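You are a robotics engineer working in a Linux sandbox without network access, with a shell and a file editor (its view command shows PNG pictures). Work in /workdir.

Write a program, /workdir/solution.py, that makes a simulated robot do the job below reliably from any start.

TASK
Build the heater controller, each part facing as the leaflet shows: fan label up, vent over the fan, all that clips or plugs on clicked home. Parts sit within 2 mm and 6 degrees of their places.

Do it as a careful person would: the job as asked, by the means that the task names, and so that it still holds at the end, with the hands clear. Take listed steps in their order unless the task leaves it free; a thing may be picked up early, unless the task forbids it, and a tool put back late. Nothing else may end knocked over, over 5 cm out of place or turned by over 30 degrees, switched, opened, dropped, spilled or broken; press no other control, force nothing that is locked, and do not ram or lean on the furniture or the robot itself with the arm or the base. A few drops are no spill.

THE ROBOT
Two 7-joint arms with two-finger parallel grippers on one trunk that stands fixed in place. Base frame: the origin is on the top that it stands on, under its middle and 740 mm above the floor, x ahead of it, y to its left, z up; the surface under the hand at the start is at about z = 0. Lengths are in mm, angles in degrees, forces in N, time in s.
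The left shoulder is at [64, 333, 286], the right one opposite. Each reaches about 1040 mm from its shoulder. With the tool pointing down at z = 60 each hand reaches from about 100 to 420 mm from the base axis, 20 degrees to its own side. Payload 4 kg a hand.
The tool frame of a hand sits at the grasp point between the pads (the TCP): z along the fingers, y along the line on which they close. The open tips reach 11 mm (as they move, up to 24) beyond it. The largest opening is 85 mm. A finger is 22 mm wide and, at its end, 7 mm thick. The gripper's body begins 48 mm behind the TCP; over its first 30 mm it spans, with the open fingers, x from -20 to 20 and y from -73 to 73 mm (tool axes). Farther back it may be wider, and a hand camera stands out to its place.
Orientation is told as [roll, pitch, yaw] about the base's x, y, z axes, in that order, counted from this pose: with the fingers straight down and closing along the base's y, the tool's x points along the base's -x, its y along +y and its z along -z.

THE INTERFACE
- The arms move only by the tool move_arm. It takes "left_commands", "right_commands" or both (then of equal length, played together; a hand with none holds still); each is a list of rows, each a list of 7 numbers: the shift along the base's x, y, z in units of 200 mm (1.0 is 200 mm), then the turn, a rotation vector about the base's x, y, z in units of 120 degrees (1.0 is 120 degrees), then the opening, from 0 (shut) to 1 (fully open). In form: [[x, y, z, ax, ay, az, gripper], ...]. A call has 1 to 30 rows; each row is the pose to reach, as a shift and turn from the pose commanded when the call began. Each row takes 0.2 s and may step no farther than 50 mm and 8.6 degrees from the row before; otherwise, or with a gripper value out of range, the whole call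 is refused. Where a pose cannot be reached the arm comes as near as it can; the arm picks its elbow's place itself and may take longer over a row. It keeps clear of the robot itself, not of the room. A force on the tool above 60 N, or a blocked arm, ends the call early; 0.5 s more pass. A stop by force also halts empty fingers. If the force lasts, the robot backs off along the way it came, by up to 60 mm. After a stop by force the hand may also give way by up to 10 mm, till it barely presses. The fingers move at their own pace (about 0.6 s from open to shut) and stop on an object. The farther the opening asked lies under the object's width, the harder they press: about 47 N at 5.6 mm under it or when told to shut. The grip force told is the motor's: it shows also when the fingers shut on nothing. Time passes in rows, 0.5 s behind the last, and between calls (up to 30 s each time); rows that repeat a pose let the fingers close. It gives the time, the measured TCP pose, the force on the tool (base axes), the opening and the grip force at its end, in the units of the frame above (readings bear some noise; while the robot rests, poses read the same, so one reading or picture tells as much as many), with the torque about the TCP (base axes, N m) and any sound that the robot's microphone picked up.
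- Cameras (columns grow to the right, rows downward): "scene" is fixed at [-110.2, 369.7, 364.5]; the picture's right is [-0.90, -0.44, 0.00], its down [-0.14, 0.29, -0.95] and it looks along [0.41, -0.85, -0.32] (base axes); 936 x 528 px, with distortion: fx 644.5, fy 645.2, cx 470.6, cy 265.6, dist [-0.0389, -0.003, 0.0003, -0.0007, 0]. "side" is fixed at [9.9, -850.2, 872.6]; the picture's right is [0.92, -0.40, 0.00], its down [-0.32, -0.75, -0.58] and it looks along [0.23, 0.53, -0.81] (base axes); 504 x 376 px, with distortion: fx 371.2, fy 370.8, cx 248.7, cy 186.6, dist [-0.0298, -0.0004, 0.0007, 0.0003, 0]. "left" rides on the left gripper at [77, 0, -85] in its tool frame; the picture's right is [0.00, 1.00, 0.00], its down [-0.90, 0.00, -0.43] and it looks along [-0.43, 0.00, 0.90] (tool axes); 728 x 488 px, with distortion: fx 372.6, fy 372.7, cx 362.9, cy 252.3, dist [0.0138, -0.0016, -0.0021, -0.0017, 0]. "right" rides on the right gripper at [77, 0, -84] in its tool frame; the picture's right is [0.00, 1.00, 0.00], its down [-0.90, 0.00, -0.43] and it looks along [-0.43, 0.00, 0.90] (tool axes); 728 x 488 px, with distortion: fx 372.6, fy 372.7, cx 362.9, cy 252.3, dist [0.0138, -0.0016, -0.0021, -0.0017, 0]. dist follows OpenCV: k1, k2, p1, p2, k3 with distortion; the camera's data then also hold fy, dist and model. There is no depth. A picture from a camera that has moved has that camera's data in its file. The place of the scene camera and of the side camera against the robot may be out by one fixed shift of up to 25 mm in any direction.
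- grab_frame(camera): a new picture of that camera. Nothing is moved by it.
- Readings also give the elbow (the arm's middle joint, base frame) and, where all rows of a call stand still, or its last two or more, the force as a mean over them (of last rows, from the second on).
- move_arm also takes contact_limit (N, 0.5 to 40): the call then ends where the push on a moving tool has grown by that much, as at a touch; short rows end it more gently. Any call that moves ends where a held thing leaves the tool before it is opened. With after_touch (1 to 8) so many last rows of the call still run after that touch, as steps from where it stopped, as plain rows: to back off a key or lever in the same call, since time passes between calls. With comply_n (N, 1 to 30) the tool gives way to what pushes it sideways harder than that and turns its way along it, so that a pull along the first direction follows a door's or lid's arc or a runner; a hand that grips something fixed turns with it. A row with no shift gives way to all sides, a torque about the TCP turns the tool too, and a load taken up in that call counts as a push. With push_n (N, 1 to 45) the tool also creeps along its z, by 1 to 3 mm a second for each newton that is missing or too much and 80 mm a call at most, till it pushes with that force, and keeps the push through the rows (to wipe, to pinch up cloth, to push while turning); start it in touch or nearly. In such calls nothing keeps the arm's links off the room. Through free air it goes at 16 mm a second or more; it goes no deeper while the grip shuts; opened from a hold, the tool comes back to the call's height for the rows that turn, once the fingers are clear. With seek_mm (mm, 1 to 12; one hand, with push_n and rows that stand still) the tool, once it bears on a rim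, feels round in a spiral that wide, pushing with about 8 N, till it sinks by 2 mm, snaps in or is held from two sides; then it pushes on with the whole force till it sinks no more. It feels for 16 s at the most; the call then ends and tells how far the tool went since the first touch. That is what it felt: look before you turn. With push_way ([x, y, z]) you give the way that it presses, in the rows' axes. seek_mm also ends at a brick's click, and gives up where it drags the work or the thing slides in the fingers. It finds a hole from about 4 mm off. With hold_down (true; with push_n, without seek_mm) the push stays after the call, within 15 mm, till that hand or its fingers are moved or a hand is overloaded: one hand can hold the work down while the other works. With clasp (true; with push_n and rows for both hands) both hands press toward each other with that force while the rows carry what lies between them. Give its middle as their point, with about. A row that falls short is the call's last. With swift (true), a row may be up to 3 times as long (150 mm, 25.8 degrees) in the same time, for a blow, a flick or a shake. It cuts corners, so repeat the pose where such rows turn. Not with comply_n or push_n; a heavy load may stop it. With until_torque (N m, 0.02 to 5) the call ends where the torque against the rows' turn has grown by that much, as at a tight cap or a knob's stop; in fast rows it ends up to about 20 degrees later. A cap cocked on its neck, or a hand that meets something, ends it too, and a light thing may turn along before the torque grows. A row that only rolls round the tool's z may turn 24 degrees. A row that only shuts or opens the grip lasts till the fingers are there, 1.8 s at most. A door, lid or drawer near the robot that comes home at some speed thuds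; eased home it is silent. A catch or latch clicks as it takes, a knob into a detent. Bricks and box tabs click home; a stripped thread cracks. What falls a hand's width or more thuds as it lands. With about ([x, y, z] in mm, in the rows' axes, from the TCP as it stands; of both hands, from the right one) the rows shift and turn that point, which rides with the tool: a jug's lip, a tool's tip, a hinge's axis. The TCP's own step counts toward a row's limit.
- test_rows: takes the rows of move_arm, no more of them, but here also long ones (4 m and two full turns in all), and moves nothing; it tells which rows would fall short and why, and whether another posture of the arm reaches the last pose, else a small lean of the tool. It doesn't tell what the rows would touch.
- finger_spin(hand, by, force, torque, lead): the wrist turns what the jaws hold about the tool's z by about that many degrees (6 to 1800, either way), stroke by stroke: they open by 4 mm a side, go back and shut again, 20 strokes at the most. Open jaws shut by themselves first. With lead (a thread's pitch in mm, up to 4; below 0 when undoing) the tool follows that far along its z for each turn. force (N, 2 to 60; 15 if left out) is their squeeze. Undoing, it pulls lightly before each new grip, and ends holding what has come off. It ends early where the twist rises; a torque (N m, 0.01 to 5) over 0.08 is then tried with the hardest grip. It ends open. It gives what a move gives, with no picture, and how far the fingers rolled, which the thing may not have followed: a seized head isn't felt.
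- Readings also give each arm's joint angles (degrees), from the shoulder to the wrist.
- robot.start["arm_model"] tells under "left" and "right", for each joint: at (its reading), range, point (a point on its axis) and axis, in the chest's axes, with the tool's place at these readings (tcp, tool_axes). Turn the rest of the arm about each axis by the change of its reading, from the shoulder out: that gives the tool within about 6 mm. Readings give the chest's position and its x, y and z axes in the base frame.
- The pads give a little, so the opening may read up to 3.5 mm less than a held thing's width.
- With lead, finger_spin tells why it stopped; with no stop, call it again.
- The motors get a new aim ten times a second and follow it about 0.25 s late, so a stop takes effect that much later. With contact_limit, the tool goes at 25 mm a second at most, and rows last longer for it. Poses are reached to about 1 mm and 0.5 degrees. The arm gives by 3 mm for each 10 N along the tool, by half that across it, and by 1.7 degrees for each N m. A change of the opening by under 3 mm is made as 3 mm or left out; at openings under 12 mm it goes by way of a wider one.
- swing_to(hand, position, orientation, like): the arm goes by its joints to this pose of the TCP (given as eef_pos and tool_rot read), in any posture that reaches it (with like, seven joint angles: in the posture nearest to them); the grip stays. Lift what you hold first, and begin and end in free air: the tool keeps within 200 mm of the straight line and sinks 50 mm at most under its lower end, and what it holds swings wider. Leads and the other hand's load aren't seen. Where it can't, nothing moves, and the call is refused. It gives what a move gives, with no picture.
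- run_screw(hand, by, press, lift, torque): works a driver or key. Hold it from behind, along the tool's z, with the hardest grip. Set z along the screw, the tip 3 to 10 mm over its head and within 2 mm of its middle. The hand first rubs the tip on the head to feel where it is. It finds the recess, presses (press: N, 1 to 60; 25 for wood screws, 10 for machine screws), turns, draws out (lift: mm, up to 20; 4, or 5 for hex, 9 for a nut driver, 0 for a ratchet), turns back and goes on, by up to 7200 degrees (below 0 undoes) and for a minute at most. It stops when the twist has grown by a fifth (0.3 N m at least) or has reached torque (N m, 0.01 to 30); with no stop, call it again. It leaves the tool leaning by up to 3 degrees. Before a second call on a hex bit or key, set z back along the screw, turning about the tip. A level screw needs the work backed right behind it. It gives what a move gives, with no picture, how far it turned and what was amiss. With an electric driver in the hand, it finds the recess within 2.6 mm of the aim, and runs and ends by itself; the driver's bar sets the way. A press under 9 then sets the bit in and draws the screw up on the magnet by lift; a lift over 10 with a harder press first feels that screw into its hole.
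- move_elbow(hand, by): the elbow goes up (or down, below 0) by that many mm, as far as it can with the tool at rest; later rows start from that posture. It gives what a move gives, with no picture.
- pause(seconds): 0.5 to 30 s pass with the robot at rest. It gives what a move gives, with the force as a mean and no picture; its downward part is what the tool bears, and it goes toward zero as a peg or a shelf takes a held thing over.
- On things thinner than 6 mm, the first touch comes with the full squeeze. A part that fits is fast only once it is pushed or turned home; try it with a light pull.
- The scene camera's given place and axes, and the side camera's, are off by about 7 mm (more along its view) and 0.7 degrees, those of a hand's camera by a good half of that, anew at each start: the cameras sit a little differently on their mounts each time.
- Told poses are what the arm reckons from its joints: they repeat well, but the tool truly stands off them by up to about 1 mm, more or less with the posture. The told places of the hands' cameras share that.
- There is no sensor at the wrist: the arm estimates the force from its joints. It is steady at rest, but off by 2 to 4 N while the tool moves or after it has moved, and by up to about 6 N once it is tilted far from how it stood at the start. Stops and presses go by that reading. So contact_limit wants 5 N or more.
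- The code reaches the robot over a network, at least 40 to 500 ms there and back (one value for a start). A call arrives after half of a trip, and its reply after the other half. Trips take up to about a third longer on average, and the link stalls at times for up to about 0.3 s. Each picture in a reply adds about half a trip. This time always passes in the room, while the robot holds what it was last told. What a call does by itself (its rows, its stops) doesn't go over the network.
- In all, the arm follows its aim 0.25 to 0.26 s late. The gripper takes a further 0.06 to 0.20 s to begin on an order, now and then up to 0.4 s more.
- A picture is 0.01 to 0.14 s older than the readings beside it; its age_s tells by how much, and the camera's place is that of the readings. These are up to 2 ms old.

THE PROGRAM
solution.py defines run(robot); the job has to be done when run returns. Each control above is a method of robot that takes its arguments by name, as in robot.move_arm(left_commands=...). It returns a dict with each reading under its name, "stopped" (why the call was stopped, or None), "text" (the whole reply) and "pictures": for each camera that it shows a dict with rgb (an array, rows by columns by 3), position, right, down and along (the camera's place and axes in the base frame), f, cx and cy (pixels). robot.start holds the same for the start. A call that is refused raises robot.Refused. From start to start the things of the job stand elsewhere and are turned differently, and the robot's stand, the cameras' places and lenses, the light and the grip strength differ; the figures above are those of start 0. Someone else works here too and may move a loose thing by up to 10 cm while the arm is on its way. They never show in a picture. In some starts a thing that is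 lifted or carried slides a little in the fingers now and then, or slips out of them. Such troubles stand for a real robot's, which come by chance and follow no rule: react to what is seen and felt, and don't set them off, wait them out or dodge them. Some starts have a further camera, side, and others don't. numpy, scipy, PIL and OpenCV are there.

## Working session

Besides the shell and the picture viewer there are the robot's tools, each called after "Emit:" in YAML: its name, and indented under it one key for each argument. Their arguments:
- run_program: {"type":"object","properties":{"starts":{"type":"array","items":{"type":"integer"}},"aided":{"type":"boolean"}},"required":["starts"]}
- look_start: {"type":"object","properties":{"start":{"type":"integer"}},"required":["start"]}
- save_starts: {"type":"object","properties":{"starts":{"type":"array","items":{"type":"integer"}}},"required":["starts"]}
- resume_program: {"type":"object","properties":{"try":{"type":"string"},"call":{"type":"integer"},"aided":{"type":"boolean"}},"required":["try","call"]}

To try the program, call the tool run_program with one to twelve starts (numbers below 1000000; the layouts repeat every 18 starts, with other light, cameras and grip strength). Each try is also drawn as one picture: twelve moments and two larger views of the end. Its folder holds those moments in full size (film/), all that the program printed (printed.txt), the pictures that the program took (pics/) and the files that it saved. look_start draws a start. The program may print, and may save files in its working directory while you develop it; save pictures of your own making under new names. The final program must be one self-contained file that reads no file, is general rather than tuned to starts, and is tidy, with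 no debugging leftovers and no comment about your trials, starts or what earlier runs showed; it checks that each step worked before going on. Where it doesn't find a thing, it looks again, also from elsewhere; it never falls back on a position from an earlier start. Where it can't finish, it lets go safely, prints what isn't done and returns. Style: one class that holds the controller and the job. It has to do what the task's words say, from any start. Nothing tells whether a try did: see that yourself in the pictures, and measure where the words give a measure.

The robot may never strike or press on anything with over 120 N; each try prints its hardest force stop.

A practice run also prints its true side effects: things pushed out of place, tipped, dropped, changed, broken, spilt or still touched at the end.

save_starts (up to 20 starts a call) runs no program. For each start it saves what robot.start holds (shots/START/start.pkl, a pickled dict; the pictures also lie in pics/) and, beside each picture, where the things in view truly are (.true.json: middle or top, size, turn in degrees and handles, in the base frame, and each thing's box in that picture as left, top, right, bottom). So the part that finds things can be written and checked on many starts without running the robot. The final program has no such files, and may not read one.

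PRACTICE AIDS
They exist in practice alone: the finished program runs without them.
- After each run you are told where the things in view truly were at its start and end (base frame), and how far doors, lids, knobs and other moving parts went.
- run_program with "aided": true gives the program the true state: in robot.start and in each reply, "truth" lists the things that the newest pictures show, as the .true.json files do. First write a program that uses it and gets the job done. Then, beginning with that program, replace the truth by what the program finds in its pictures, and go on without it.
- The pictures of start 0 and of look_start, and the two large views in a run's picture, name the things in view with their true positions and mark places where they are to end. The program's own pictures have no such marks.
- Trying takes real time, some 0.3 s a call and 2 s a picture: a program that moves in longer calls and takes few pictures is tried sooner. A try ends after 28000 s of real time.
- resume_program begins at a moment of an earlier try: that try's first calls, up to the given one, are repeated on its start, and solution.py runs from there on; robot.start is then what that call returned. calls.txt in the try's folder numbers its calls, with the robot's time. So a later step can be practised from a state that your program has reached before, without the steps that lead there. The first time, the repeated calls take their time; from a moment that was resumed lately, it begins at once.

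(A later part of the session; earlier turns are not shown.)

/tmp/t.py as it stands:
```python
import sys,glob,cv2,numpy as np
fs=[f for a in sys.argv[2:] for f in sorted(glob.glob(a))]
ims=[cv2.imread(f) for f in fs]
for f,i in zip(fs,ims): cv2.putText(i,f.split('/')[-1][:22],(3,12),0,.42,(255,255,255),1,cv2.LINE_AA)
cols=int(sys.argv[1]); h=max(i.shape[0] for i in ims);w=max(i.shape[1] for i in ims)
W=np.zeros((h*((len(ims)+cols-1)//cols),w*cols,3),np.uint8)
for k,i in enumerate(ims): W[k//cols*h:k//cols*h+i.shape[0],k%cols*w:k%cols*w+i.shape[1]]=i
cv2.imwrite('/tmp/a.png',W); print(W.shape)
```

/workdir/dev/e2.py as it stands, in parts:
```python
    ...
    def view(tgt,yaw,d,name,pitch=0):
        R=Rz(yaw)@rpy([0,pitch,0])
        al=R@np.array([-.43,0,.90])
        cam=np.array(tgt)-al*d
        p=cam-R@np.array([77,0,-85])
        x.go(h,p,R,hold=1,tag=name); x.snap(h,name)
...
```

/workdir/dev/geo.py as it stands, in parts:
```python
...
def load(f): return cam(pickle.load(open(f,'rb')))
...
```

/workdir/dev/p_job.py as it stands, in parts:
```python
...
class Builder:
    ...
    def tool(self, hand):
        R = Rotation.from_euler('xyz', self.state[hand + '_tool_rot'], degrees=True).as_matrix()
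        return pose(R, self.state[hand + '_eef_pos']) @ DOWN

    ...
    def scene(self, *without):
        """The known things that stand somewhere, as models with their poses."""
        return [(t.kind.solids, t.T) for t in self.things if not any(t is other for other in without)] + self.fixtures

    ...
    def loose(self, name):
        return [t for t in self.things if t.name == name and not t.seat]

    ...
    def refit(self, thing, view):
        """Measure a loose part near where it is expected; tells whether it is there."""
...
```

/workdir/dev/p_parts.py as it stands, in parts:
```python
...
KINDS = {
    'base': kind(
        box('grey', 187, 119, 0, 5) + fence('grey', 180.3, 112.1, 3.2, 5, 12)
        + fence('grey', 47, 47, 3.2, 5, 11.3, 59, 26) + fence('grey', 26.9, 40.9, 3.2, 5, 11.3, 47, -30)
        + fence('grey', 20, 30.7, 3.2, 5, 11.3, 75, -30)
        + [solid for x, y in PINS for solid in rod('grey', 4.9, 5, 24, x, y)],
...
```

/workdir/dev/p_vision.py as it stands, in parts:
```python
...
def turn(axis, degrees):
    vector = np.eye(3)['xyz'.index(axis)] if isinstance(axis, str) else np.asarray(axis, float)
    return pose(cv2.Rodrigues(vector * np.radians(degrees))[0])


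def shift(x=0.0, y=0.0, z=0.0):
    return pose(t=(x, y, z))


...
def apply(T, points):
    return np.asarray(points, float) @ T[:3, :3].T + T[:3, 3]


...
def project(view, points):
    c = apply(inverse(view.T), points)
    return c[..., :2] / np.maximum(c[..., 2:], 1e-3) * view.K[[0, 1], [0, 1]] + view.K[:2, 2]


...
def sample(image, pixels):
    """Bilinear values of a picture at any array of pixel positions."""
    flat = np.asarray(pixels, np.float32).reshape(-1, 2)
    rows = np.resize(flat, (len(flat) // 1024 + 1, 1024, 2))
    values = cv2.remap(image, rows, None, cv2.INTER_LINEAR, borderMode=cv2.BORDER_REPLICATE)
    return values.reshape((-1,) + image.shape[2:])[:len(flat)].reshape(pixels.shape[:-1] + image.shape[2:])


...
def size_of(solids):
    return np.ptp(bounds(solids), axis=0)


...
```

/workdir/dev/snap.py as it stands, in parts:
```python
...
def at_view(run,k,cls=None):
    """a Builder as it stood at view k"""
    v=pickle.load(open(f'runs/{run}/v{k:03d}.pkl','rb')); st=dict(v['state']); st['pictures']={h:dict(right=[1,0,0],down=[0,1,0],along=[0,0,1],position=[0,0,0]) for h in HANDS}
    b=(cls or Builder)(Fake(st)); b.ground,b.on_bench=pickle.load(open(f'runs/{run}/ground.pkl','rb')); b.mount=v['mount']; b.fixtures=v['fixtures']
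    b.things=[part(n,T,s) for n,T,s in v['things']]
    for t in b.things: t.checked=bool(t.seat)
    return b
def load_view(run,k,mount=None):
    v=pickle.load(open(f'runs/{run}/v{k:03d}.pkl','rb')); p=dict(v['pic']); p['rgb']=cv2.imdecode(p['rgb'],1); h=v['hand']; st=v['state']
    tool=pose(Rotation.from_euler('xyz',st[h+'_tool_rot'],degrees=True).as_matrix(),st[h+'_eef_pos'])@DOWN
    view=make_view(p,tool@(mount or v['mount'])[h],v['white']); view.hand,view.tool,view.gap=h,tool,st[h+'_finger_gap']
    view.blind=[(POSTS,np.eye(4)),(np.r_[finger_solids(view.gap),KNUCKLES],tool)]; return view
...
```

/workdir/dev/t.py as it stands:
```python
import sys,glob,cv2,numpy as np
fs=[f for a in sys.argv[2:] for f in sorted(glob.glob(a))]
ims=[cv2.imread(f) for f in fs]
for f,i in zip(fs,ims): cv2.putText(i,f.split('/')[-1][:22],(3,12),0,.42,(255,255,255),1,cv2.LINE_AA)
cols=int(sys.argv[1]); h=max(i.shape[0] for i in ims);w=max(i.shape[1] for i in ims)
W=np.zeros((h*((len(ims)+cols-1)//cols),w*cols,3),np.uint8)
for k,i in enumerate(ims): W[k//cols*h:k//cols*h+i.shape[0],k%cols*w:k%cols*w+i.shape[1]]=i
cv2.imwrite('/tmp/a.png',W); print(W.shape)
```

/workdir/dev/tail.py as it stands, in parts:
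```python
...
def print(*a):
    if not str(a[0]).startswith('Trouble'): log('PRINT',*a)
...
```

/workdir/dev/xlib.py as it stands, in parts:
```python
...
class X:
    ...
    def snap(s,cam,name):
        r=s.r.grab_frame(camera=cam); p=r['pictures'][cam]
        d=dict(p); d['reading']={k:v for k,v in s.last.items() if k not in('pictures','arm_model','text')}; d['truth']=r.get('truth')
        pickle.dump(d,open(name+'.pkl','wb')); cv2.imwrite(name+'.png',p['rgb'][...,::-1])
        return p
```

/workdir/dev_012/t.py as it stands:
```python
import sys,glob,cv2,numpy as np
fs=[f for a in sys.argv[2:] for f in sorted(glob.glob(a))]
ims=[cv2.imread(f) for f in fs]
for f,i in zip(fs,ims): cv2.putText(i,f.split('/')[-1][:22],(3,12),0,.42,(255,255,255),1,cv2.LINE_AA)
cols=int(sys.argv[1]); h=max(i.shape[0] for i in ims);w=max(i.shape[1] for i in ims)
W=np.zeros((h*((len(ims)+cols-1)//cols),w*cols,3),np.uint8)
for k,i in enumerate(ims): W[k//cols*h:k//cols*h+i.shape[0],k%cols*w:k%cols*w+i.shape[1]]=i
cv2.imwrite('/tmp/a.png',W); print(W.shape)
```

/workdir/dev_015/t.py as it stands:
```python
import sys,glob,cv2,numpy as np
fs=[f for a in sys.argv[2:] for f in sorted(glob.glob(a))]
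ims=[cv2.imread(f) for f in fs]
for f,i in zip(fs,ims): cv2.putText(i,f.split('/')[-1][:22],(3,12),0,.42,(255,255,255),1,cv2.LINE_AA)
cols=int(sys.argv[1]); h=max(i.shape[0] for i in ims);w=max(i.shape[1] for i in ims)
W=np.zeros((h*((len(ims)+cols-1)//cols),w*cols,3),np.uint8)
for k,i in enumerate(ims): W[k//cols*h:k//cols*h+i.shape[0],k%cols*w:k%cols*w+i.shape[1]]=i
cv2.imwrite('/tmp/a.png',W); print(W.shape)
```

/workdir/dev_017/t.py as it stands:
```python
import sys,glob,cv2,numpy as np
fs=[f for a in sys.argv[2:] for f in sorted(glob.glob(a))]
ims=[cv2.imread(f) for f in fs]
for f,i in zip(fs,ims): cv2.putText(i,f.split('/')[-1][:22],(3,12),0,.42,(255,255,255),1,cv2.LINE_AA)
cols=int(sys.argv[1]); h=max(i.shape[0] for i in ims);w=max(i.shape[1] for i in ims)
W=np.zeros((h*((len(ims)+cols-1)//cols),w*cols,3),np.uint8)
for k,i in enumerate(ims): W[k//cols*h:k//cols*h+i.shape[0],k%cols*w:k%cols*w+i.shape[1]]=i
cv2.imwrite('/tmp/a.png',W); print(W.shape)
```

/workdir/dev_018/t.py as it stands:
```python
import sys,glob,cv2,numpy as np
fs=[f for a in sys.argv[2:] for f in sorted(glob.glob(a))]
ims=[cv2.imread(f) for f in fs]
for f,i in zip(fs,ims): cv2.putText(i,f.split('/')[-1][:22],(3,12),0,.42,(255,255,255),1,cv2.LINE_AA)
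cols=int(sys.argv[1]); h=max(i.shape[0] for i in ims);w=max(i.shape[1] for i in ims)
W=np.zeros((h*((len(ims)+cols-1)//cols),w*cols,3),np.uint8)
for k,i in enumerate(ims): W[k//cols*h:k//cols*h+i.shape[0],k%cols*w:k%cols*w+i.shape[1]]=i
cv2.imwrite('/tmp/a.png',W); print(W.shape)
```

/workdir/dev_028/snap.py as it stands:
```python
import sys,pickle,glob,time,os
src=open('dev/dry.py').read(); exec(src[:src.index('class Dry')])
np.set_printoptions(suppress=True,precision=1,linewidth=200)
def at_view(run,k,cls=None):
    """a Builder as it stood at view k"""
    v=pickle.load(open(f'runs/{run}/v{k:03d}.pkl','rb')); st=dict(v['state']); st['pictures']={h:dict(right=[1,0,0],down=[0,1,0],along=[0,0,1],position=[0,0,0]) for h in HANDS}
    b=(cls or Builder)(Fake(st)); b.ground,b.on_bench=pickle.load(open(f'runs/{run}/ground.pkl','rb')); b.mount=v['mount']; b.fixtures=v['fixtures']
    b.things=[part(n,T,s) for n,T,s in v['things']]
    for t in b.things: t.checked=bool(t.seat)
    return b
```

```bash
cd /workdir && sed -n 1,140p dev/p_find.py
```

```text
def likeness(rgb, colour):
    """How well pixels match a material's colour, allowing for shade and some glare (0 to 1)."""
    light, level = rgb.mean(-1), colour.mean(-1)
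    tint, own = rgb - light[..., None], colour - level[..., None]
    share = np.clip((tint * own).sum(-1) / ((own * own).sum(-1) + 1), 0.35, 1.8)
    off_tint = np.linalg.norm(tint - share[..., None] * own, axis=-1) / (11 + 0.09 * np.linalg.norm(tint, axis=-1))
    off_light = np.maximum(np.maximum(0.55 * level - light, light - 1.3 * level - 35), 0) / 20
    return np.exp(-0.5 * (off_tint ** 2 + off_light ** 2))


def patch(view, solids, T, count):
    """A grid of about count pixels over a model and a rim around it, and the area that each stands for."""
    outline = project(view, apply(T, corners(solids)))
    rim = 2 + 0.1 * np.ptp(outline, axis=0).min()
    low, high = np.maximum(outline.min(0) - rim, 0), np.minimum(outline.max(0) + rim, view.size - 1)
    step = max(1, int(np.sqrt(np.prod(np.maximum(high - low, 0)) / count) + 0.5))
    x, y = np.meshgrid(*(np.arange(int(a), int(b) + 1, step) for a, b in zip(low, high)))
    return np.c_[x.ravel(), y.ravel()], step ** 2


def agreement(view, solids, T, others=(), count=500):
    """How well the colours on and around a model match the picture (0 to 1)."""
    pixels, _ = patch(view, solids, T, count)
    if len(pixels) < 20:
        return 0.0
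    _, material, up, owner = render(view, [(solids, T)] + list(others), pixels)
    bench = view.bench[pixels[:, 1], pixels[:, 0]]
    own = (owner == 0) & (material != UNKNOWN)
    if own.sum() < 8:
        return 0.0
    shade = 2 * material[own] + up[own]
    rgb, around = view.rgb[pixels[:, 1], pixels[:, 0]], bench[owner < 0]
    if around.sum() > 5:
        rgb = rgb * np.clip(110 / np.median(rgb[owner < 0, 1][around]), 1, 2.5)
    match = likeness(rgb[own], PALETTE[shade]) * ~(bench & up)[own]
    weight = np.bincount(shade)[shade] ** -0.4 * np.where(up[own], 1, 0.5)
    return float(np.average(match, weights=weight) * (0.3 + 0.7 * (around.sum() + 1) / (len(around) + 1)))


def hidden(view, scene, margin=3):
    """The pixels that the given things cover."""
    mask = np.zeros(view.size[::-1], np.uint8)
    for solids, T in scene:
        for solid in solids:
            points = apply(T, outline_points(solid))
            ahead = apply(inverse(view.T), points)[:, 2] > 5
            if ahead.sum() > 2:
                hull = cv2.convexHull(np.clip(project(view, points[ahead]), -3e4, 3e4).astype(np.int32))
                cv2.fillConvexPoly(mask, hull, 1)
    return cv2.dilate(mask, np.ones((2 * margin + 1,) * 2, np.uint8)) > 0


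def outline_points(solid):
    """The corners of a box or a ring of points at both ends of a rod."""
    return solid[:3] + solid[3:6] * (RING if solid[6] else CUBE)


def lowest(solids, T):
    return apply(T, np.concatenate([outline_points(solid) for solid in solids]))[:, 2].min()


def biggest(solids):
    return max(solids, key=lambda solid: solid[3:6].prod())


def blobs(mask):
    """Middle and area of each patch of a mask."""
    mask = cv2.morphologyEx(mask.astype(np.uint8), cv2.MORPH_OPEN, np.ones((3, 3), np.uint8))
    _, _, stats, middles = cv2.connectedComponentsWithStats(mask, connectivity=4)
    return [(middle, stat[4]) for stat, middle in zip(stats[1:], middles[1:]) if stat[4] > 25]


def resting(solids, R, x=0.0, y=0.0, level=0.0):
    """The pose of a model turned by R whose middle is over (x, y) and that stands on a level."""
    low, high = bounds(solids)
    T = R @ shift(*(-(low + high) / 2))
    return shift(x, y, level - apply(T, corners(solids))[:, 2].min()) @ T


def squared(T):
    """The turn of a pose, corrected so that its steepest axis is plumb."""
    axis = T[:3, np.abs(T[2, :3]).argmax()]
    correction = np.cross(axis * np.sign(axis[2]), [0, 0, 1])
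    size = np.linalg.norm(correction)
    return turn(correction / max(size, 1e-9), np.degrees(np.arcsin(size))) @ pose(T[:3, :3])


def settle_on_blob(view, solids, T, middle, others):
    """Move a model over the bench till it shows where a blob does. Gives the pose and its area."""
    area, z = 0, middle_of(solids, T)[2]
    for _ in range(2):
        pixels, each = patch(view, solids, T, 300)
        if len(pixels) < 20:
            break
        shown = pixels[render(view, [(solids, T)] + others, pixels)[3] == 0]
        area = len(shown) * each
        if area:
            T = shift(*(on_level(view, middle, z) - on_level(view, shown.mean(0), z))) @ T
    return T, area


def middle_of(solids, T):
    return apply(T, np.mean(bounds(solids), axis=0))


def share_seen(view, solids, T, others=()):
    """The part of a model that is in the picture and that nothing else hides."""
    points = apply(T, np.mean(bounds(solids), axis=0) + size_of(solids) * LATTICE)
    pixels, distance = project(view, points), apply(inverse(view.T), points)[:, 2]
    return float(np.mean(in_picture(view, pixels) & (distance > 10) & (render(view, others, pixels)[0] > distance)))


def recognise(view, solids, middle, area, ways, others):
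    """The score (0 to 1) and the best pose of a model for a blob, of these ways to lie."""
    others, trials = list(others), []
    for R, level, span in ways:
        start = resting(solids, R, level=level)
        x, y, _ = on_level(view, middle, middle_of(solids, start)[2])
        for k, yaw in enumerate(np.arange(0, span, 20)):
            T, shown = settle_on_blob(view, solids, shift(x, y) @ turn('z', yaw) @ start, middle, others)
            if not 0.55 * area < shown < 1.7 * area:
                if k == 0 and not 0.4 * area < shown < 2.5 * area:
                    break
                continue
            trials.append((agreement(view, solids, T, others, 300), T))
            if k == 3 and max(t[0] for t in trials) < 0.2:
                break
    best = (0.0, None)
    trials.sort(key=lambda t: -t[0])
    for match, T in trials[:4]:
        if match > max(0.25, 0.7 * trials[0][0]):
            reach = np.clip(0.13 * np.sqrt(area), 3, 16)
            T, quality = refine([view], solids, T, others, np.geomspace(reach, 2.5, 2 + int(reach / 5)))
            seen = min(1.0, share_seen(view, solids, T, others) / 0.8)
            best = max(best, (np.sqrt(quality * seen) * agreement(view, solids, T, others), T), key=lambda b: b[0])
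    return best
```

```bash
cd /workdir && cat dev/tail.py | head -120; sed -n 84,116p runs/030_start200/log.txt | cut -c1-220; ls runs/030_start200 | head -20; cat dev/dry.py
```

```text
RESUME=None
LIMIT=7500
DROPS={}
import os, pickle, traceback, time as _time, builtins
np.set_printoptions(suppress=True, precision=2, linewidth=200)
_log=open('log.txt','w')
def log(*a): builtins.print(*a,file=_log,flush=True)
def print(*a):
    if not str(a[0]).startswith('Trouble'): log('PRINT',*a)
def _draw(v,solids,T,others,size=420,pad=25,shaded=False):
    c=project(v,apply(T,corners(solids))); lo=np.clip(c.min(0)-pad,0,v.size-20).astype(int); hi=np.clip(c.max(0)+pad,lo+19,v.size).astype(int)
    s=size/max(hi-lo)
    im=cv2.resize(np.clip(v.rgb[lo[1]:hi[1],lo[0]:hi[0]],0,255).astype(np.uint8),None,fx=s,fy=s,interpolation=cv2.INTER_CUBIC)
    try:
        e=predict_edges(v,solids,T,others,seen_shades(v,solids,T,others) if shaded else SHADES); at=project(v,apply(T,e.points)); match_edges(e,T,2.5); er=edge_error(e,T)
        for p,w,r in zip(at,e.weight,er):
            q=(p-lo+.5)*s-.5; cv2.circle(im,(int(q[0]*16),int(q[1]*16)),16,(0,255,255) if w>.5 and abs(r)<.7 else (255,0,255),-1,cv2.LINE_AA,4)
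    except Exception: pass
    return im
def x6(D): return np.r_[D[:3,3],rotation_vector(D)]
class Spy:
    def __init__(s,r): s.r=r; s.start=r.start; s.Refused=r.Refused; s.n=0; s.pic=None; s.fails=0
    def __getattr__(s,k):
        f=getattr(s.r,k)
        def g(**kw):
            if _time.time()-T0>LIMIT: raise TimeoutError('dev limit')
            s.n+=1; r=f(**kw)
            if k=='move_elbow': log(f'   elbow {kw["hand"]} t={r["t"]}',r[kw['hand']+'_joint angles'])
            if k=='grab_frame': s.pic=r['pictures'][kw['camera']]
            if k=='test_rows' and 'fall short' in ' '.join(r):
                s.fails=getattr(s,'fails',0)+1
                if s.fails<12: log('   test_rows:',r['text'][:200].replace('\n',' ').replace('(1 is at the shoulder)',''))
            if k=='move_arm':
                h='left' if 'left_commands' in kw else 'right'; o={a:b for a,b in kw.items() if 'commands' not in a}
                extra={a:b for a,b in r.items() if not a.startswith(('left','right','chest')) and a not in('text','pictures','stopped','t','truth')}
                extra.pop('heard',0) if getattr(s,'quiet',0) else 0
                if r['stopped'] or extra or 'push_n' in o or 'out of reach' in r['text']:
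                    log(f'   #{s.n} t={r["t"]}',o,r[h+'_eef_pos'],'F',r[h+'_force'],'gap',r[h+'_finger_gap'],'STOP:',str(r['stopped'])[:110],extra.get('heard',''),('SHORT',r[h+'_joint angles']) if 'out of reach' in r['text'] else '')
            return r
        return g
def slim(t): return SimpleNamespace(**{k:v for k,v in vars(t).items() if k not in('kind','sightings')})
class Dev(Builder):
    k=0; steps=[]; done=0; skip=0
    def look(self,hand):
        v=super().look(hand); Dev.k+=1; v.k=Dev.k
        p=dict(self.robot.pic); p['rgb']=cv2.imencode('.png',p['rgb'])[1]
        pickle.dump(dict(pic=p,state={k:x for k,x in self.state.items() if k not in('pictures','arm_model')},hand=hand,mount=self.mount,white=v.white,fixtures=self.fixtures,
            things=[(t.name,t.T,t.seat) for t in self.things],held=self.held and (self.held.name,self.held.T,self.held.width)),open(f'v{v.k:03d}.pkl','wb'))
        return v
    def survey(self):
        if RESUME:
            d=pickle.load(open(RESUME,'rb')); self.ground,self.on_bench=pickle.load(open(os.path.dirname(RESUME)+'/ground.pkl','rb')); vars(self).update(d)
            for t in self.things: t.kind=KINDS[t.name]
        else:
            super().survey()
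            log('survey',' '.join(f'{t.name[:3]}{t.score:.2f}'+'?'*int(t.doubtful) for t in self.things)); log({h:x6(inverse(twist(np.r_[77,0,-84.5,-19.983,-20.003,88.43]))@m) for h,m in self.mount.items()})
        pickle.dump((self.ground,self.on_bench),open('ground.pkl','wb'))
    if RESUME:
        def __init__(self,robot):
            self.robot,self.state=robot,robot.pause(seconds=.5); self.held=None
    def fit(self,name,seat):
        d={k:v for k,v in vars(self).items() if k not in('robot','state','ground','on_bench','things')}; d['things']=[slim(t) for t in self.things]
        pickle.dump(d,open(f's{self.robot.n:04d}.pkl','wb')); log(f'== {name} #{self.robot.n} t={self.state["t"]} real={_time.time()-T0:.0f}')
        try: super().fit(name,seat)
        except RuntimeError as e:
            if not DROPS: raise
            log('GAVE UP Error',e); Dev.given.append((name,seat)); self.stand_back()
    given=[]
    def open_seats(self): return [s for s in super().open_seats() if s not in Dev.given]
    def untwist(self,hand):
        q=self.state[hand+'_joint angles']; super().untwist(hand); log('  UNTWIST',hand,q,self.state[hand+'_joint angles'])
    def follow(self,hand,poses,**o):
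        h=self.held
        if h and DROPS.get(h.name) and len(poses)>7 and not o and not getattr(self,'nodrop',0):
            DROPS[h.name]-=1; k=int(RNG.integers(3,min(len(poses)-1,16))); kw=self.rows(hand,poses[:k+2])
            for r in kw[hand+'_commands'][k-1:]: r[6]=min(1,(h.width+12)/85)
            self.state=self.robot.move_arm(**kw); self.play(hand,[self.tool(hand)]*4); log(f'  INJECT left the tool row {k}/{len(poses)}',self.tool(hand)[:3,3].round()); raise RuntimeError('injected')
        return super().follow(hand,poses,**o)
    def raise_elbow(self,hand):
        r=self.elbow_room(hand)
        if r<35: log('   elbow WALL',round(r+110),self.state[hand+'_elbow'],self.has_drifted(hand))
        super().raise_elbow(hand)
    def recover(self):
        self.nodrop=1
        try: super().recover()
        finally: self.nodrop=0
    def push(self,*a):
        self.robot.quiet=1
        try: return super().push(*a)
        finally: self.robot.quiet=0
    def save(self,tag,v,solids,T,others): cv2.imwrite(f'o{v.k:03d}_{tag}.png',_draw(v,solids,T,others,shaded=tag in('held','seated'))[...,::-1])
    def trace(self,what,*a):
        if what=='refit':
            name,v,solids,T0,T,others,s=a; log(f'  v{v.k} refit {name} s={s:.2f} d',T[:3,3]-T0[:3,3],round(float(rotation_vector(T@inverse(T0))[2]),2),'z',T[2,3].round(2)); self.save(name,v,solids,T,others)
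        elif what=='plan':
            p=a[0]; t=p.take; log(f' PLAN #{self.robot.n} {p.thing.name} {t.hand} dir={t.direction} tilt={t.tilt} cost={p.cost:.1f}','direct spin %d'%p.spin if p.direct else 'stage roll %d'%p.roll,t.P[:3,3].round(),'->',p.goal[:3,3].round())
        elif what=='noticed':
            for t in a[0]: log(f'  v{a[1].k} NOTICED {t.name} {t.score:.2f}',t.T[:3,3].round(),'up',t.T[2,:3].round(1)); self.save('noticed',a[1],t.kind.solids,t.T,self.scene(t))
        elif what=='inspected':
            th,vs,sc,T=a; vs=[v for v in vs if v]; log(f'  v{Dev.k} INSPECT {th.name} {sc:.2f} views {len(vs)}',*(() if T is None else (T[:3,3].round(),'up',T[2,:3].round(2),'was',th.T[2,:3].round(1))))
            for v in vs: self.save('insp',v,th.kind.solids,T,self.scene(th))
        elif what=='held':
            v=SimpleNamespace(**vars(a[0])); v.blind=v.blind[:-1]; log(f'  v{v.k} held {self.held.name} slide={a[3]:.1f} q={a[2]:.2f} gap',v.gap); self.save('held',v,self.held.kind.solids,a[1],self.scene())
        elif what=='staged':
            v=SimpleNamespace(**vars(a[0])); T0=v.tool@self.held.T; T,q=fit_in_hand(v,self.held.kind.solids,T0,self.scene()); v.blind=v.blind[:-1]
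            log(f'  v{v.k} staged {self.held.name} slide={(T-T0)[:3,3]@v.tool[:3,0]:.1f} q={q:.2f} gap',v.gap); self.save('held',v,self.held.kind.solids,T0,self.scene())
        elif what=='seated':
            th,v,T,q,s=a; log(f'  v{v.k} seated {th.name} q={q:.2f} a={s:.2f}',T[:3,3]-th.T[:3,3],round(float(rotation_vector(T@inverse(th.T))[2]),1)); self.save('seated',v,th.kind.solids,T,self.scene(th))
        elif what=='aim': Dev.steps=[str((self.tool(a[0])-a[1])[:2,3])]
        elif what=='step':
            h,f,heard=a; Dev.steps.append(f'{h:.1f}:{f[2]:.0f}'+('' if np.hypot(*f[:2])<4 else f'({f[0]:.0f},{f[1]:.0f})')+(f'<{heard}>' if heard else ''))
        elif what=='pushed':
            h,g,rest=a; log('  push',*Dev.steps,'| left',(self.tool(h)-g)[:3,3],(self.force(h)-rest).round(),self.state.get('heard') or ''); Dev.steps=[]
        elif what=='extra': log('  runners-up',' '.join(f'{t.name[:3]}{t.score:.2f}@{np.linalg.norm(t.T[:2,3]-self.known("base")[0].T[:2,3]):.0f}' for t in a[0] if t.score>.42 and not any(t is o for o in self.things)))
        elif what=='TROUBLE' and not isinstance(a[0],RuntimeError): log('  TROUBLE',traceback.format_exc())
        else: log(' ',what,*a)
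T0=_time.time()
def run(robot):
    b=Dev(Spy(robot))
    global RNG; RNG=np.random.default_rng(int(abs(robot.start['left_eef_pos'][0]*10)))
  push [ 0.08 -0.56] 6.6:-0 5.8:5 1.7:-1 0.6:3 0.5:9 0.4:14 0.3:20 -0.6:24<snap> | left [-0.02 -0.36 -0.59] [ 0. -0.  3.] 
  v43 refit assembly s=0.56 d [-0.77  0.1   0.14] 0.09 z -0.12
  v43 seated clip q=0.71 a=0.91 [0.98 0.06 0.  ] 0.0
== relay #421 t=499.2 real=925
 PLAN #422 relay left dir=90 tilt=-45 cost=7.5 stage roll 90 [470. 435.  26.] -> [365. 176.  29.]
  v44 refit relay s=0.65 d [ 0.32 -0.02  0.  ] 0.45 z 8.0
   elbow left t=520.5 [-17.5, 43.7, -9.8, 125.2, -55.2, 44.4, 160.9]
  v45 staged relay slide=1.0 q=0.35 gap 19.3
  push 5.2:0 3.0:-0 1.4:3 1.4:8 | left [-0.05 -0.17  1.42] [ 0. -0.  0.] 
 PLAN #445 relay left dir=90 tilt=0 cost=0.9 direct spin 0 [362. 159.  37.] -> [249. 152.  54.]
  v46 refit relay s=0.74 d [-0.03  0.51  0.  ] 0.57 z 0.0
   elbow left t=549.1 [74.6, 20.8, 41.0, 137.9, -29.1, 29.1, -43.6]
   elbow left t=551.4 [68.1, 18.6, 31.4, 138.4, -21.9, 27.1, -59.7]
  v47 held relay slide=0.7 q=0.46 gap 18.7
  v47 refit assembly s=0.76 d [-0.03  0.04 -0.07] 0.02 z -0.19
  v47 refit board s=0.67 d [-0.12  0.21  0.  ] -0.17 z 14.81
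  push [0.34 0.33] 7.1:0 5.8:3 5.1:7 4.4:12 3.7:16 2.5:21 0.5:20<snap> | left [0.54 0.03 0.49] [ 0.  0. -1.] 
  v48 refit assembly s=0.71 d [1.33 0.75 0.02] 0.04 z -0.17
  v48 seated relay q=0.85 a=0.90 [-0.01  0.06  0.  ] -0.5
== relay #481 t=569.9 real=1014
   elbow left t=578.0 [-30.1, 22.3, 34.7, 104.2, -14.8, 58.1, -69.1]
   elbow left t=582.1 [-78.7, 24.5, 16.9, 90.5, -7.7, 66.1, -76.9]
 PLAN #487 relay right dir=270 tilt=45 cost=8.7 stage roll -90 [291. 398.  26.] -> [195. 260.  29.]
  v49 refit relay s=0.69 d [-1.02  0.75  0.  ] -0.52 z 8.0
   elbow right t=612.2 [87.2, 53.3, 20.1, 77.4, -18.0, 19.4, -3.5]
  v50 staged relay slide=0.0 q=0.82 gap 18.7
  push 4.6:1 2.3:2 0.4:3 0.3:7 | left [ 0.75 -0.15  0.34] [1. 0. 6.] 
 PLAN #531 relay right dir=270 tilt=0 cost=2.2 direct spin -180 [174. 260.  37.] -> [232. 138.  54.]
   elbow right t=631.8 [82.5, 51.4, 7.1, 68.7, -6.3, 60.3, -75.2]
  v51 refit relay s=0.69 d [0.17 0.22 0.  ] -0.1 z 0.0
  v52 held relay slide=-0.7 q=0.40 gap 18.7
  v52 refit assembly s=0.69 d [ 0.36 -0.26  0.03] 0.02 z -0.14
  v52 refit board s=0.71 d [ 0.25 -0.07  0.  ] 0.43 z 14.86
calls.txt
film
film.png
ground.pkl
log.txt
o013_spacer.png
o014_assembly.png
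o014_held.png
o015_assembly.png
o015_seated.png
o016_spacer.png
o017_assembly.png
o017_held.png
o018_assembly.png
o018_seated.png
o019_noticed.png
o019_spacer.png
o020_insp.png
o021_insp.png
o022_insp.png
import sys,pickle,time,os
exec(''.join(open('dev/p_%s.py'%n).read() for n in ('head','parts','vision','find','hand','job')))
np.set_printoptions(suppress=True,precision=1)
class Fake:
    class Refused(Exception): pass
    def __init__(s,st): s.start=dict(st); s.st=dict(s.start); s.rows=0
    def test_rows(s,**k): return {}
    def move_arm(s,**k):
        h='left' if 'left_commands' in k else 'right'; rows=np.array(k[h+'_commands']); s.rows+=len(rows)+3
        R=Rotation.from_rotvec(np.r_[[[0,0,0]],rows[:,3:6]]*120,degrees=True)
        assert np.degrees((R[1:]*R[:-1].inv()).magnitude()).max()<8.6 and np.linalg.norm(np.diff(np.r_[[[0,0,0]],rows[:,:3]],axis=0),axis=1).max()<.25
        st=dict(s.st); st[h+'_eef_pos']=np.array(st[h+'_eef_pos'])+rows[-1,:3]*200
        st[h+'_tool_rot']=(R[-1]*Rotation.from_euler('xyz',st[h+'_tool_rot'],degrees=True)).as_euler('xyz',degrees=True); st[h+'_finger_gap']=rows[-1,6]*85; st['stopped']=None
        s.st=st; s.elbow(h); return st
    def elbow(s,h):
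        st=s.st; T=pose(Rotation.from_euler('xyz',st[h+'_tool_rot'],degrees=True).as_matrix(),st[h+'_eef_pos'])@DOWN; w=wrist_of(h,T)[0]; sp=np.linalg.norm(w); o=np.hypot(*w[:2])
        r=np.arctan2(w[2],o)+np.arccos(np.clip((UPPER_ARM**2+sp**2-FOREARM**2)/(2*UPPER_ARM*sp),-1,1)); st[h+'_elbow']=SHOULDERS[h]+UPPER_ARM*np.append(np.cos(r)*w[:2]/o,np.sin(r)); st[h+'_joint angles']=[0,30,0,80,0,80,0]
    def move_elbow(s,hand,by): s.st=dict(s.st); s.elbow(hand); return s.st
class Dry(Builder):
    def survey(s):
        s.ground,free,th=pickle.load(open(f'/tmp/world{s.n}.pkl','rb')); s.on_bench=free
        for h in HANDS: T=s.tool(h); s.follow(h,line(T,stance(T[:3,3],heading(wrist_of(h,T)[0])+300)))
        s.things=[part(n,T) for n,T in th]
    def look(s,h): return None
    def refit(s,*a): return True
    def refit_assembly(s,*a): return True
    def notice(s,*a): return False
    def is_gripped(s): return True
    def secure(s,t):
        if t.kind.snaps and os.environ.get('PRESS'):
            s.set_grip(t.hand,0); u=[]
            for _ in range(2):
                g=s.reach_top(t,u); print('P'+('NONE' if g is None else '%s%d/%d'%(g.hand[0],g.tilt,np.linalg.norm((t.T[:3,3]-SHOULDERS[g.hand])[:2]))),end=' ')
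        t.checked=True
    def review(s,v): return True
    def is_twisted(s,h): return False
    def make_room(s,n): raise RuntimeError('no way')
    def raise_elbow(s,*a): pass
    def check_hold(s,*a): pass
    def push(s,hand,goal,*a): s.glide(hand,goal); return 0,True,False
    def park(s,h):
        was=h in s.parked; super().park(h)
        if not was: print(f'[{h[0]}{heading(s.tool(h)[:3,3]-SHOULDERS[h]):.0f}]',end=' ')
    def trace(s,w,*a):
        if w=='TROUBLE': raise KeyError(a[0])
        if w=='plan':
            p=a[0]; print(f"{p.thing.name[:3]}:{p.take.hand[0]}{p.take.tilt or ''}{'' if p.direct else '>%d'%p.roll}({p.cost:.0f})",end=' ')
import os
if os.environ.get('DBG'):
    def choose(s,plans):
        plans=sorted(plans,key=lambda p:p.cost); r=Builder.choose(s,plans)
        if r and r.thing.name==os.environ['DBG']:
            print('\n  at',r.thing.T[:3,3].round(),'axis',round(heading(r.thing.T[:3,2])),'up',r.thing.T[2,:3].round(),'rank',[p is r for p in plans].index(True),'flips',[(p.take.hand[0],p.take.direction,p.take.tilt,round(p.cost,1),len(getattr(p,'spots',[0]*99))) for p in plans if getattr(p,'roll',0)][:6],'->',(r.goal@r.held.T)[:3,3].round(),round(heading((r.goal@r.held.T)[:3,2])),end=' ')
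        return r
    Dry.choose=choose
for n in map(int,sys.argv[1:]):
    t=time.time(); b=Dry(Fake(pickle.load(open(f'shots/{n}/start.pkl','rb')))); b.n=n; print(n,end=': ')
    try: b.build()
    except KeyError as e:
        print('FAIL',e); things,seat=b.last; th=things[0]
        ends=b.options(th.kind,b.seat_pose(th,seat),SEAT_TILTS,b.maps(th)); print('  seat',b.seat_pose(th,seat)[:3,3],[(o.hand[0],o.direction,o.tilt,round(o.cost,1)) for o in ends[:6]])
        for th in things: print('  ',th.T[:3,3],round(heading(th.T[:3,2])),[(o.hand[0],o.direction,o.tilt,round(o.cost,1)) for o in b.options(th.kind,th.T,PICK_TILTS,b.maps(th)) if th.T[2,2]>.9 or abs(o.tilt)>35][:8])
    print(' sim',round(b.robot.rows*.2),'real',round(time.time()-t))
```

```bash
cd /workdir && cat > dev/print1.py <<'E'
exec(open('dev/snap.py').read())
import re
from multiprocessing import Pool
def job(a):
    run,k,name=a
    try:
        b=at_view(run,k); v=load_view(run,k)
    except Exception as e: return None
    c=[t for t in b.loose(name) if t.T[2,2]>.9]
    if not c: return None
    t=min(c,key=lambda t:np.linalg.norm(t.T[:3,3]-v.tool[:3,3]))
    if np.linalg.norm(t.T[:3,3]-v.tool[:3,3])>130 or not b.refit(t,v): return None
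    return dict(run=run,k=k,name=name,T=t.T,others=b.scene(t))
jobs=[]
for f in sorted(glob.glob('runs/0[23]*/log.txt')):
    run=f.split('/')[1]
    if int(run[:3])<23: continue
    for m in re.finditer(r'v(\d+) refit (relay|power) s=([\d.]+) .* z (-?[\d.]+)',open(f).read()):
        if float(m[3])>.4 and abs(float(m[4]))<1: jobs.append((run,int(m[1]),m[2]))
print(len(jobs))
with Pool(8) as p: R=[r for r in p.map(job,jobs) if r]
pickle.dump(R,open('/tmp/prints.pkl','wb')); print(len(R))
for name,(w,d,z) in dict(relay=(16,19,22),power=(20,34,21.1)).items():
    ims=[]
    for r in R:
        if r['name']!=name: continue
        v=load_view(r['run'],r['k'])
        x,y=np.meshgrid(np.arange(-w/2,w/2,1/7),np.arange(d/2,-d/2,-1/7))
        ims.append(np.clip(sample(v.rgb,project(v,apply(r['T'],np.stack([x,y,0*x+z],-1)))),0,255).astype(np.uint8))
    n=14; ims=ims[:n*(9 if name=='relay' else 5)]; ims+=[ims[0]*0]*(-len(ims)%n)
    cv2.imwrite(f'/tmp/{name}.png',np.vstack([np.hstack([np.pad(i,((2,2),(2,2),(0,0))) for i in ims[j:j+n]]) for j in range(0,len(ims),n)])[...,::-1])
E
nproc; time OMP_NUM_THREADS=1 python3 dev/print1.py
```

```text
2
145
145
real	0m11.657s
user	0m16.803s
sys	0m1.351s
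```

View /tmp/relay.png

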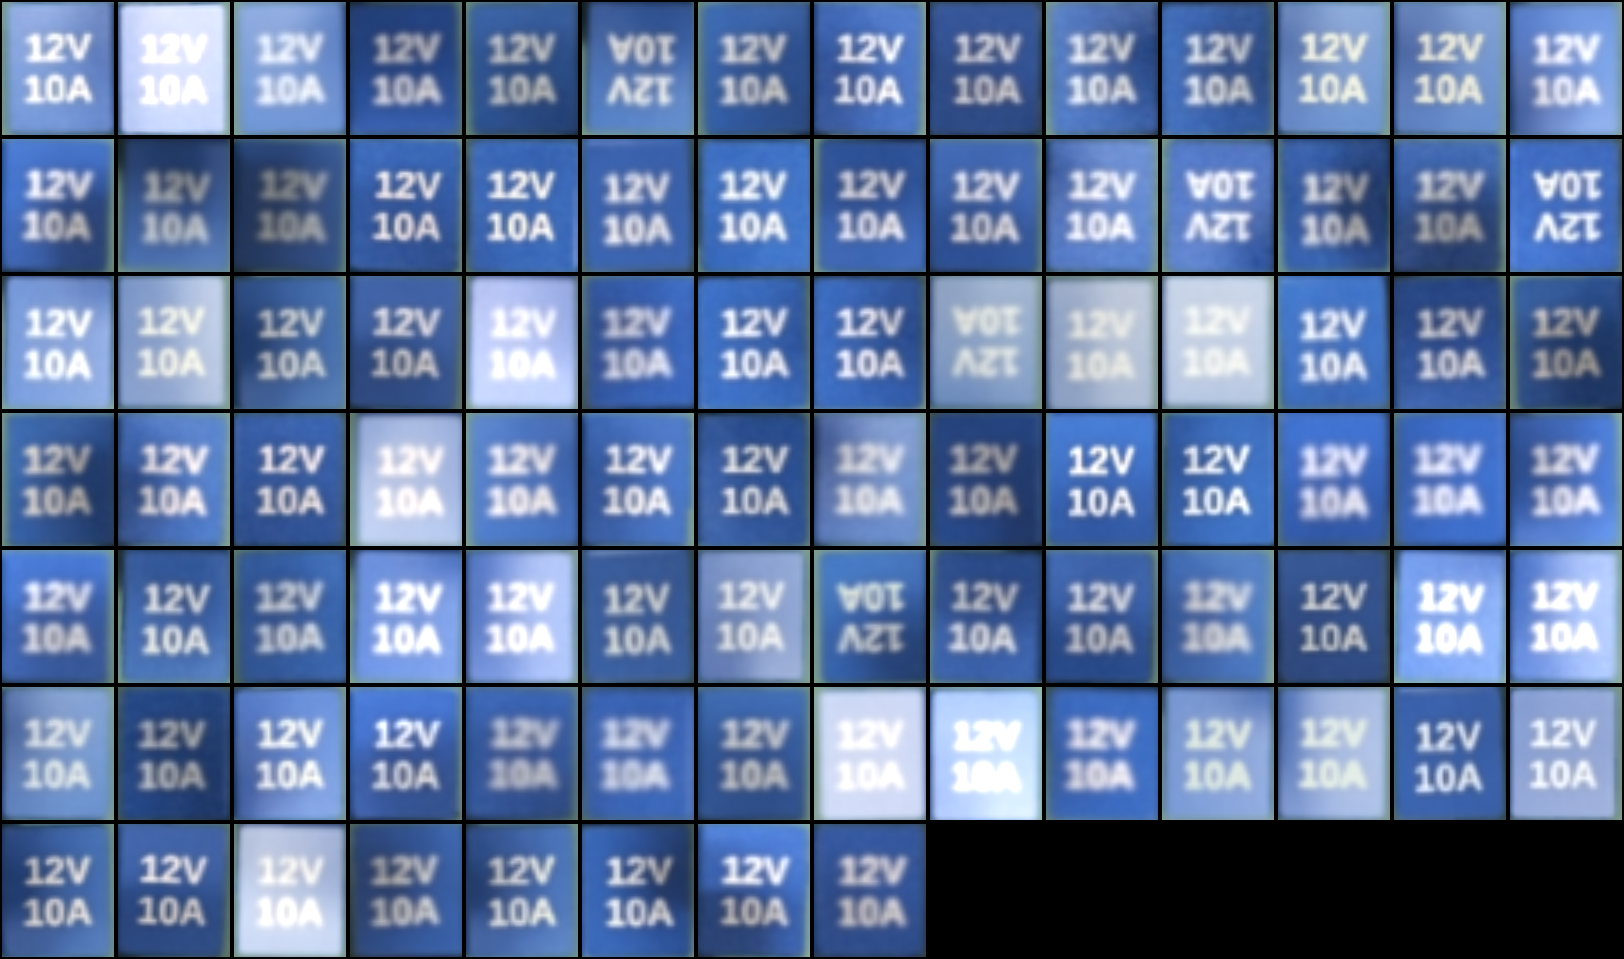

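View /tmp/power.png

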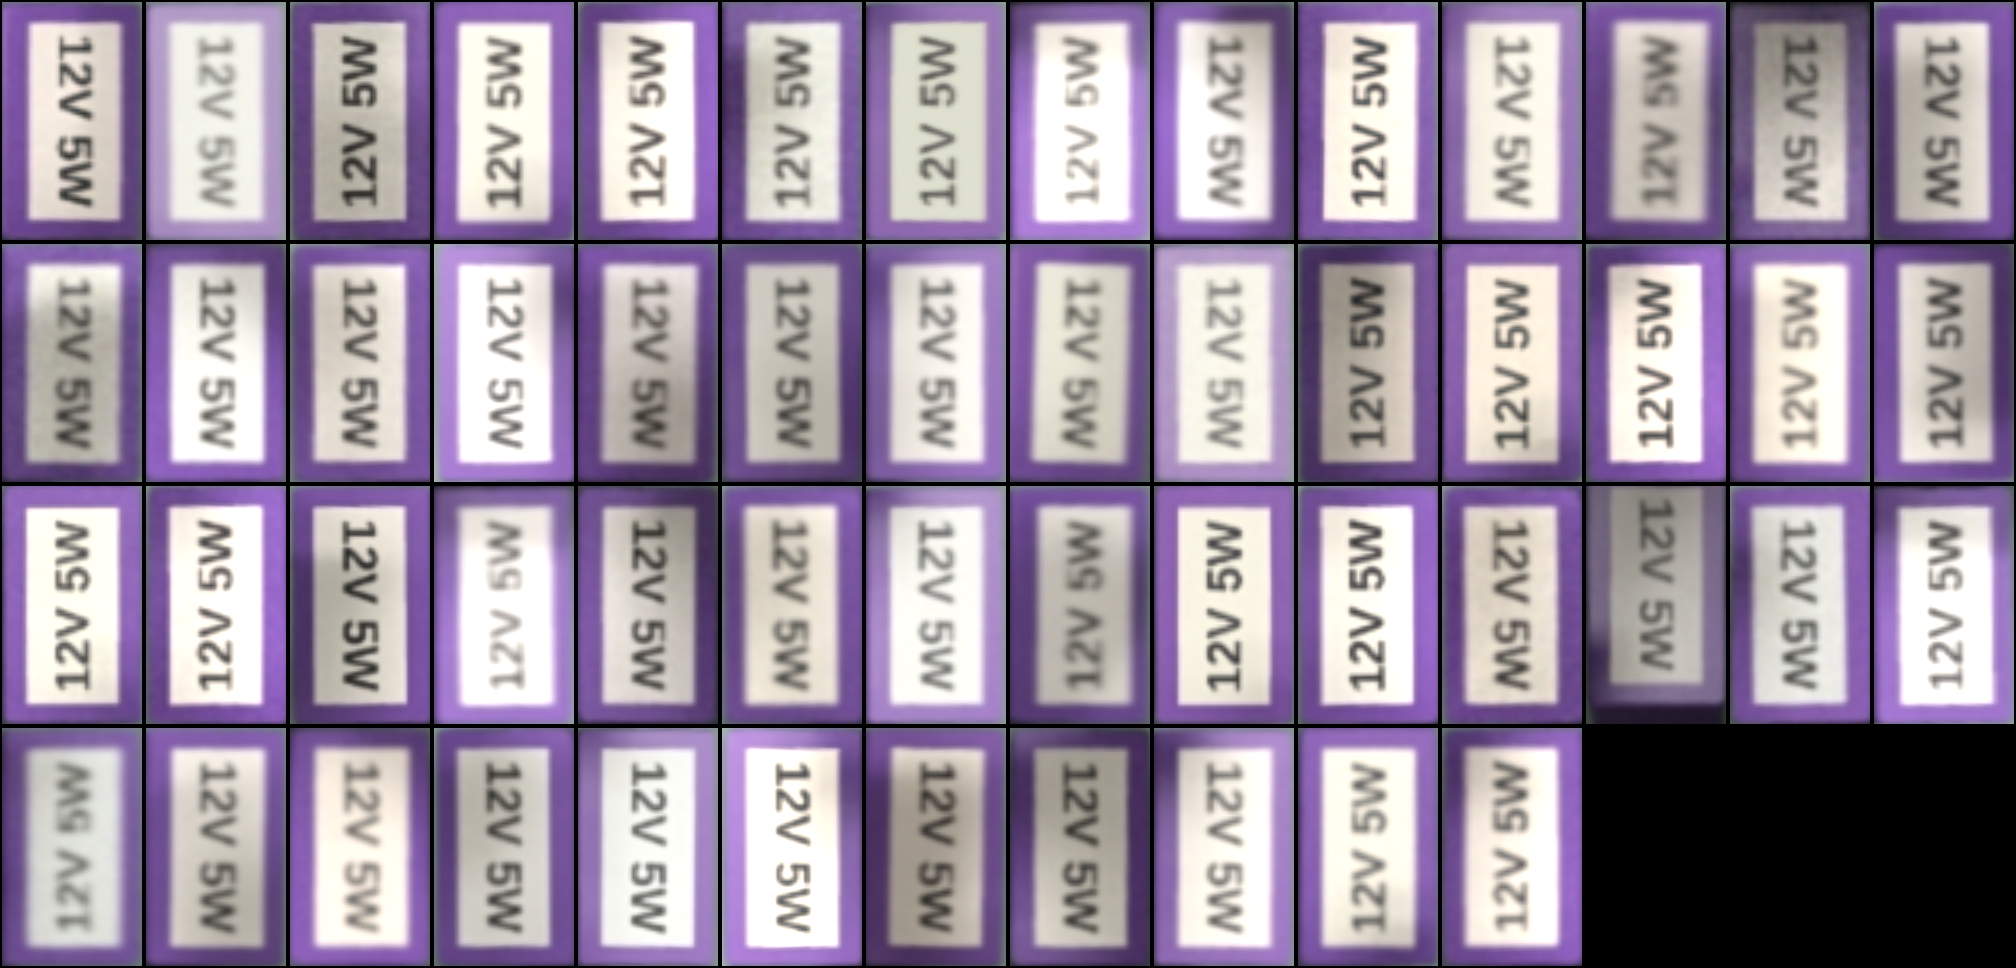

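```bash
cd /workdir && cat > dev/print2.py <<'E'
exec(open('dev/snap.py').read())
PRINTS = {'relay': (('12V', '10A'), 0, (9.6, 10.2), 1), 'power': (('12V 5W',), 90, (24.2, 4.8), -1)}
def print_lead(view, name, T, th=9, gap=1.5, font=cv2.FONT_HERSHEY_SIMPLEX,blur=1.2,fs=3):
    lines, angle, size, sign = PRINTS[name]
    ink = np.zeros((400, 600), np.uint8)
    for k, text in enumerate(lines):
        cv2.putText(ink, text, (20, 100 + int(63*gap+th) * k), font, fs, 255, th)
    x, y, w, h = cv2.boundingRect(ink)
    pattern = cv2.GaussianBlur(np.pad(cv2.resize(ink[y:y + h, x:x + w], [round(5 * s) for s in size], interpolation=cv2.INTER_AREA), 3).astype(np.float32)*sign,(0,0),blur)
    v, u = np.indices(np.add(pattern.shape, 10))
    points = np.stack([u - u.mean(), v.mean() - v, 0 * u], -1) / 5
    top = T @ shift(z=size_of(KINDS[name].solids)[2]) @ turn('z', angle)
    seen = sample(view.rgb[..., 0], project(view, apply(top, points)))
    seen=seen-cv2.GaussianBlur(seen,(0,0),5); pattern=pattern-cv2.GaussianBlur(pattern,(0,0),5)
    a,b=(cv2.matchTemplate(s, pattern, cv2.TM_CCOEFF_NORMED).max() for s in (seen,seen[::-1,::-1].copy()))
    return a,b,pattern
R=pickle.load(open('/tmp/prints.pkl','rb'))
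for r in R: r['v']=load_view(r['run'],r['k'])
print(cv2.__version__)
for name in PRINTS:
  for font in (cv2.FONT_HERSHEY_SIMPLEX,cv2.FONT_HERSHEY_DUPLEX):
   for th in (6,9,12):
    S=np.array([print_lead(r['v'],name,r['T'],th,font=font)[:2] for r in R if r['name']==name]); d=S[:,0]-S[:,1]
    print(name,font,th,'best %.2f..%.2f'%(S.max(1).min(),np.median(S.max(1))),'lead',[round(float(x),2) for x in np.sort(abs(d))[:4]],'%.2f'%np.median(abs(d)),np.flatnonzero(d<0).tolist())
  p=print_lead(R[0]['v'],name,R[0]['T'])[2]; cv2.imwrite(f'/tmp/pat_{name}.png',cv2.resize(np.clip(128+p,0,255).astype(np.uint8),None,fx=5,fy=5))
E
python3 dev/print2.py; python3 dev/t.py 2 '/tmp/pat_*.png'
```

```text
4.12.0
relay 0 6 best 0.58..0.64 lead [0.27, 0.27, 0.27, 0.3] 0.37 [5, 24, 27, 36, 63]
relay 0 9 best 0.65..0.73 lead [0.3, 0.31, 0.31, 0.34] 0.42 [5, 24, 27, 36, 63]
relay 0 12 best 0.68..0.76 lead [0.31, 0.31, 0.32, 0.35] 0.43 [5, 24, 27, 36, 63]
relay 2 6 best 0.60..0.66 lead [0.23, 0.23, 0.23, 0.26] 0.33 [5, 24, 27, 36, 63]
relay 2 9 best 0.67..0.74 lead [0.26, 0.27, 0.27, 0.3] 0.38 [5, 24, 27, 36, 63]
relay 2 12 best 0.69..0.77 lead [0.27, 0.28, 0.28, 0.31] 0.40 [5, 24, 27, 36, 63]
power 0 6 best 0.13..0.40 lead [0.03, 0.19, 0.19, 0.2] 0.24 [0, 1, 8, 10, 12, 13, 14, 15, 16, 17, 18, 19, 20, 21, 22, 30, 32, 33, 34, 38, 39, 40, 43, 44, 45, 46, 47, 48, 49, 50]
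power 0 9 best 0.17..0.48 lead [0.05, 0.25, 0.26, 0.26] 0.31 [0, 1, 8, 10, 12, 13, 14, 15, 16, 17, 18, 19, 20, 21, 22, 30, 32, 33, 34, 38, 39, 40, 43, 44, 45, 46, 47, 48, 49, 50]
power 0 12 best 0.19..0.51 lead [0.04, 0.27, 0.28, 0.28] 0.33 [0, 1, 8, 10, 12, 13, 14, 15, 16, 17, 18, 19, 20, 21, 22, 30, 32, 33, 34, 38, 39, 40, 43, 44, 45, 46, 47, 48, 49, 50]
power 2 6 best 0.12..0.40 lead [0.03, 0.18, 0.18, 0.2] 0.24 [0, 1, 8, 10, 12, 13, 14, 15, 16, 17, 18, 19, 20, 21, 22, 30, 32, 33, 34, 38, 40, 43, 44, 45, 46, 47, 48, 49, 50]
power 2 9 best 0.18..0.47 lead [0.05, 0.23, 0.23, 0.24] 0.29 [0, 1, 8, 10, 12, 13, 14, 15, 16, 17, 18, 19, 20, 21, 22, 30, 32, 33, 34, 38, 40, 43, 44, 45, 46, 47, 48, 49, 50]
power 2 12 best 0.22..0.50 lead [0.07, 0.25, 0.25, 0.26] 0.31 [0, 1, 8, 10, 12, 13, 14, 15, 16, 17, 18, 19, 20, 21, 22, 30, 32, 33, 34, 38, 40, 43, 44, 45, 46, 47, 48, 49, 50]
(285, 1270, 3)
```

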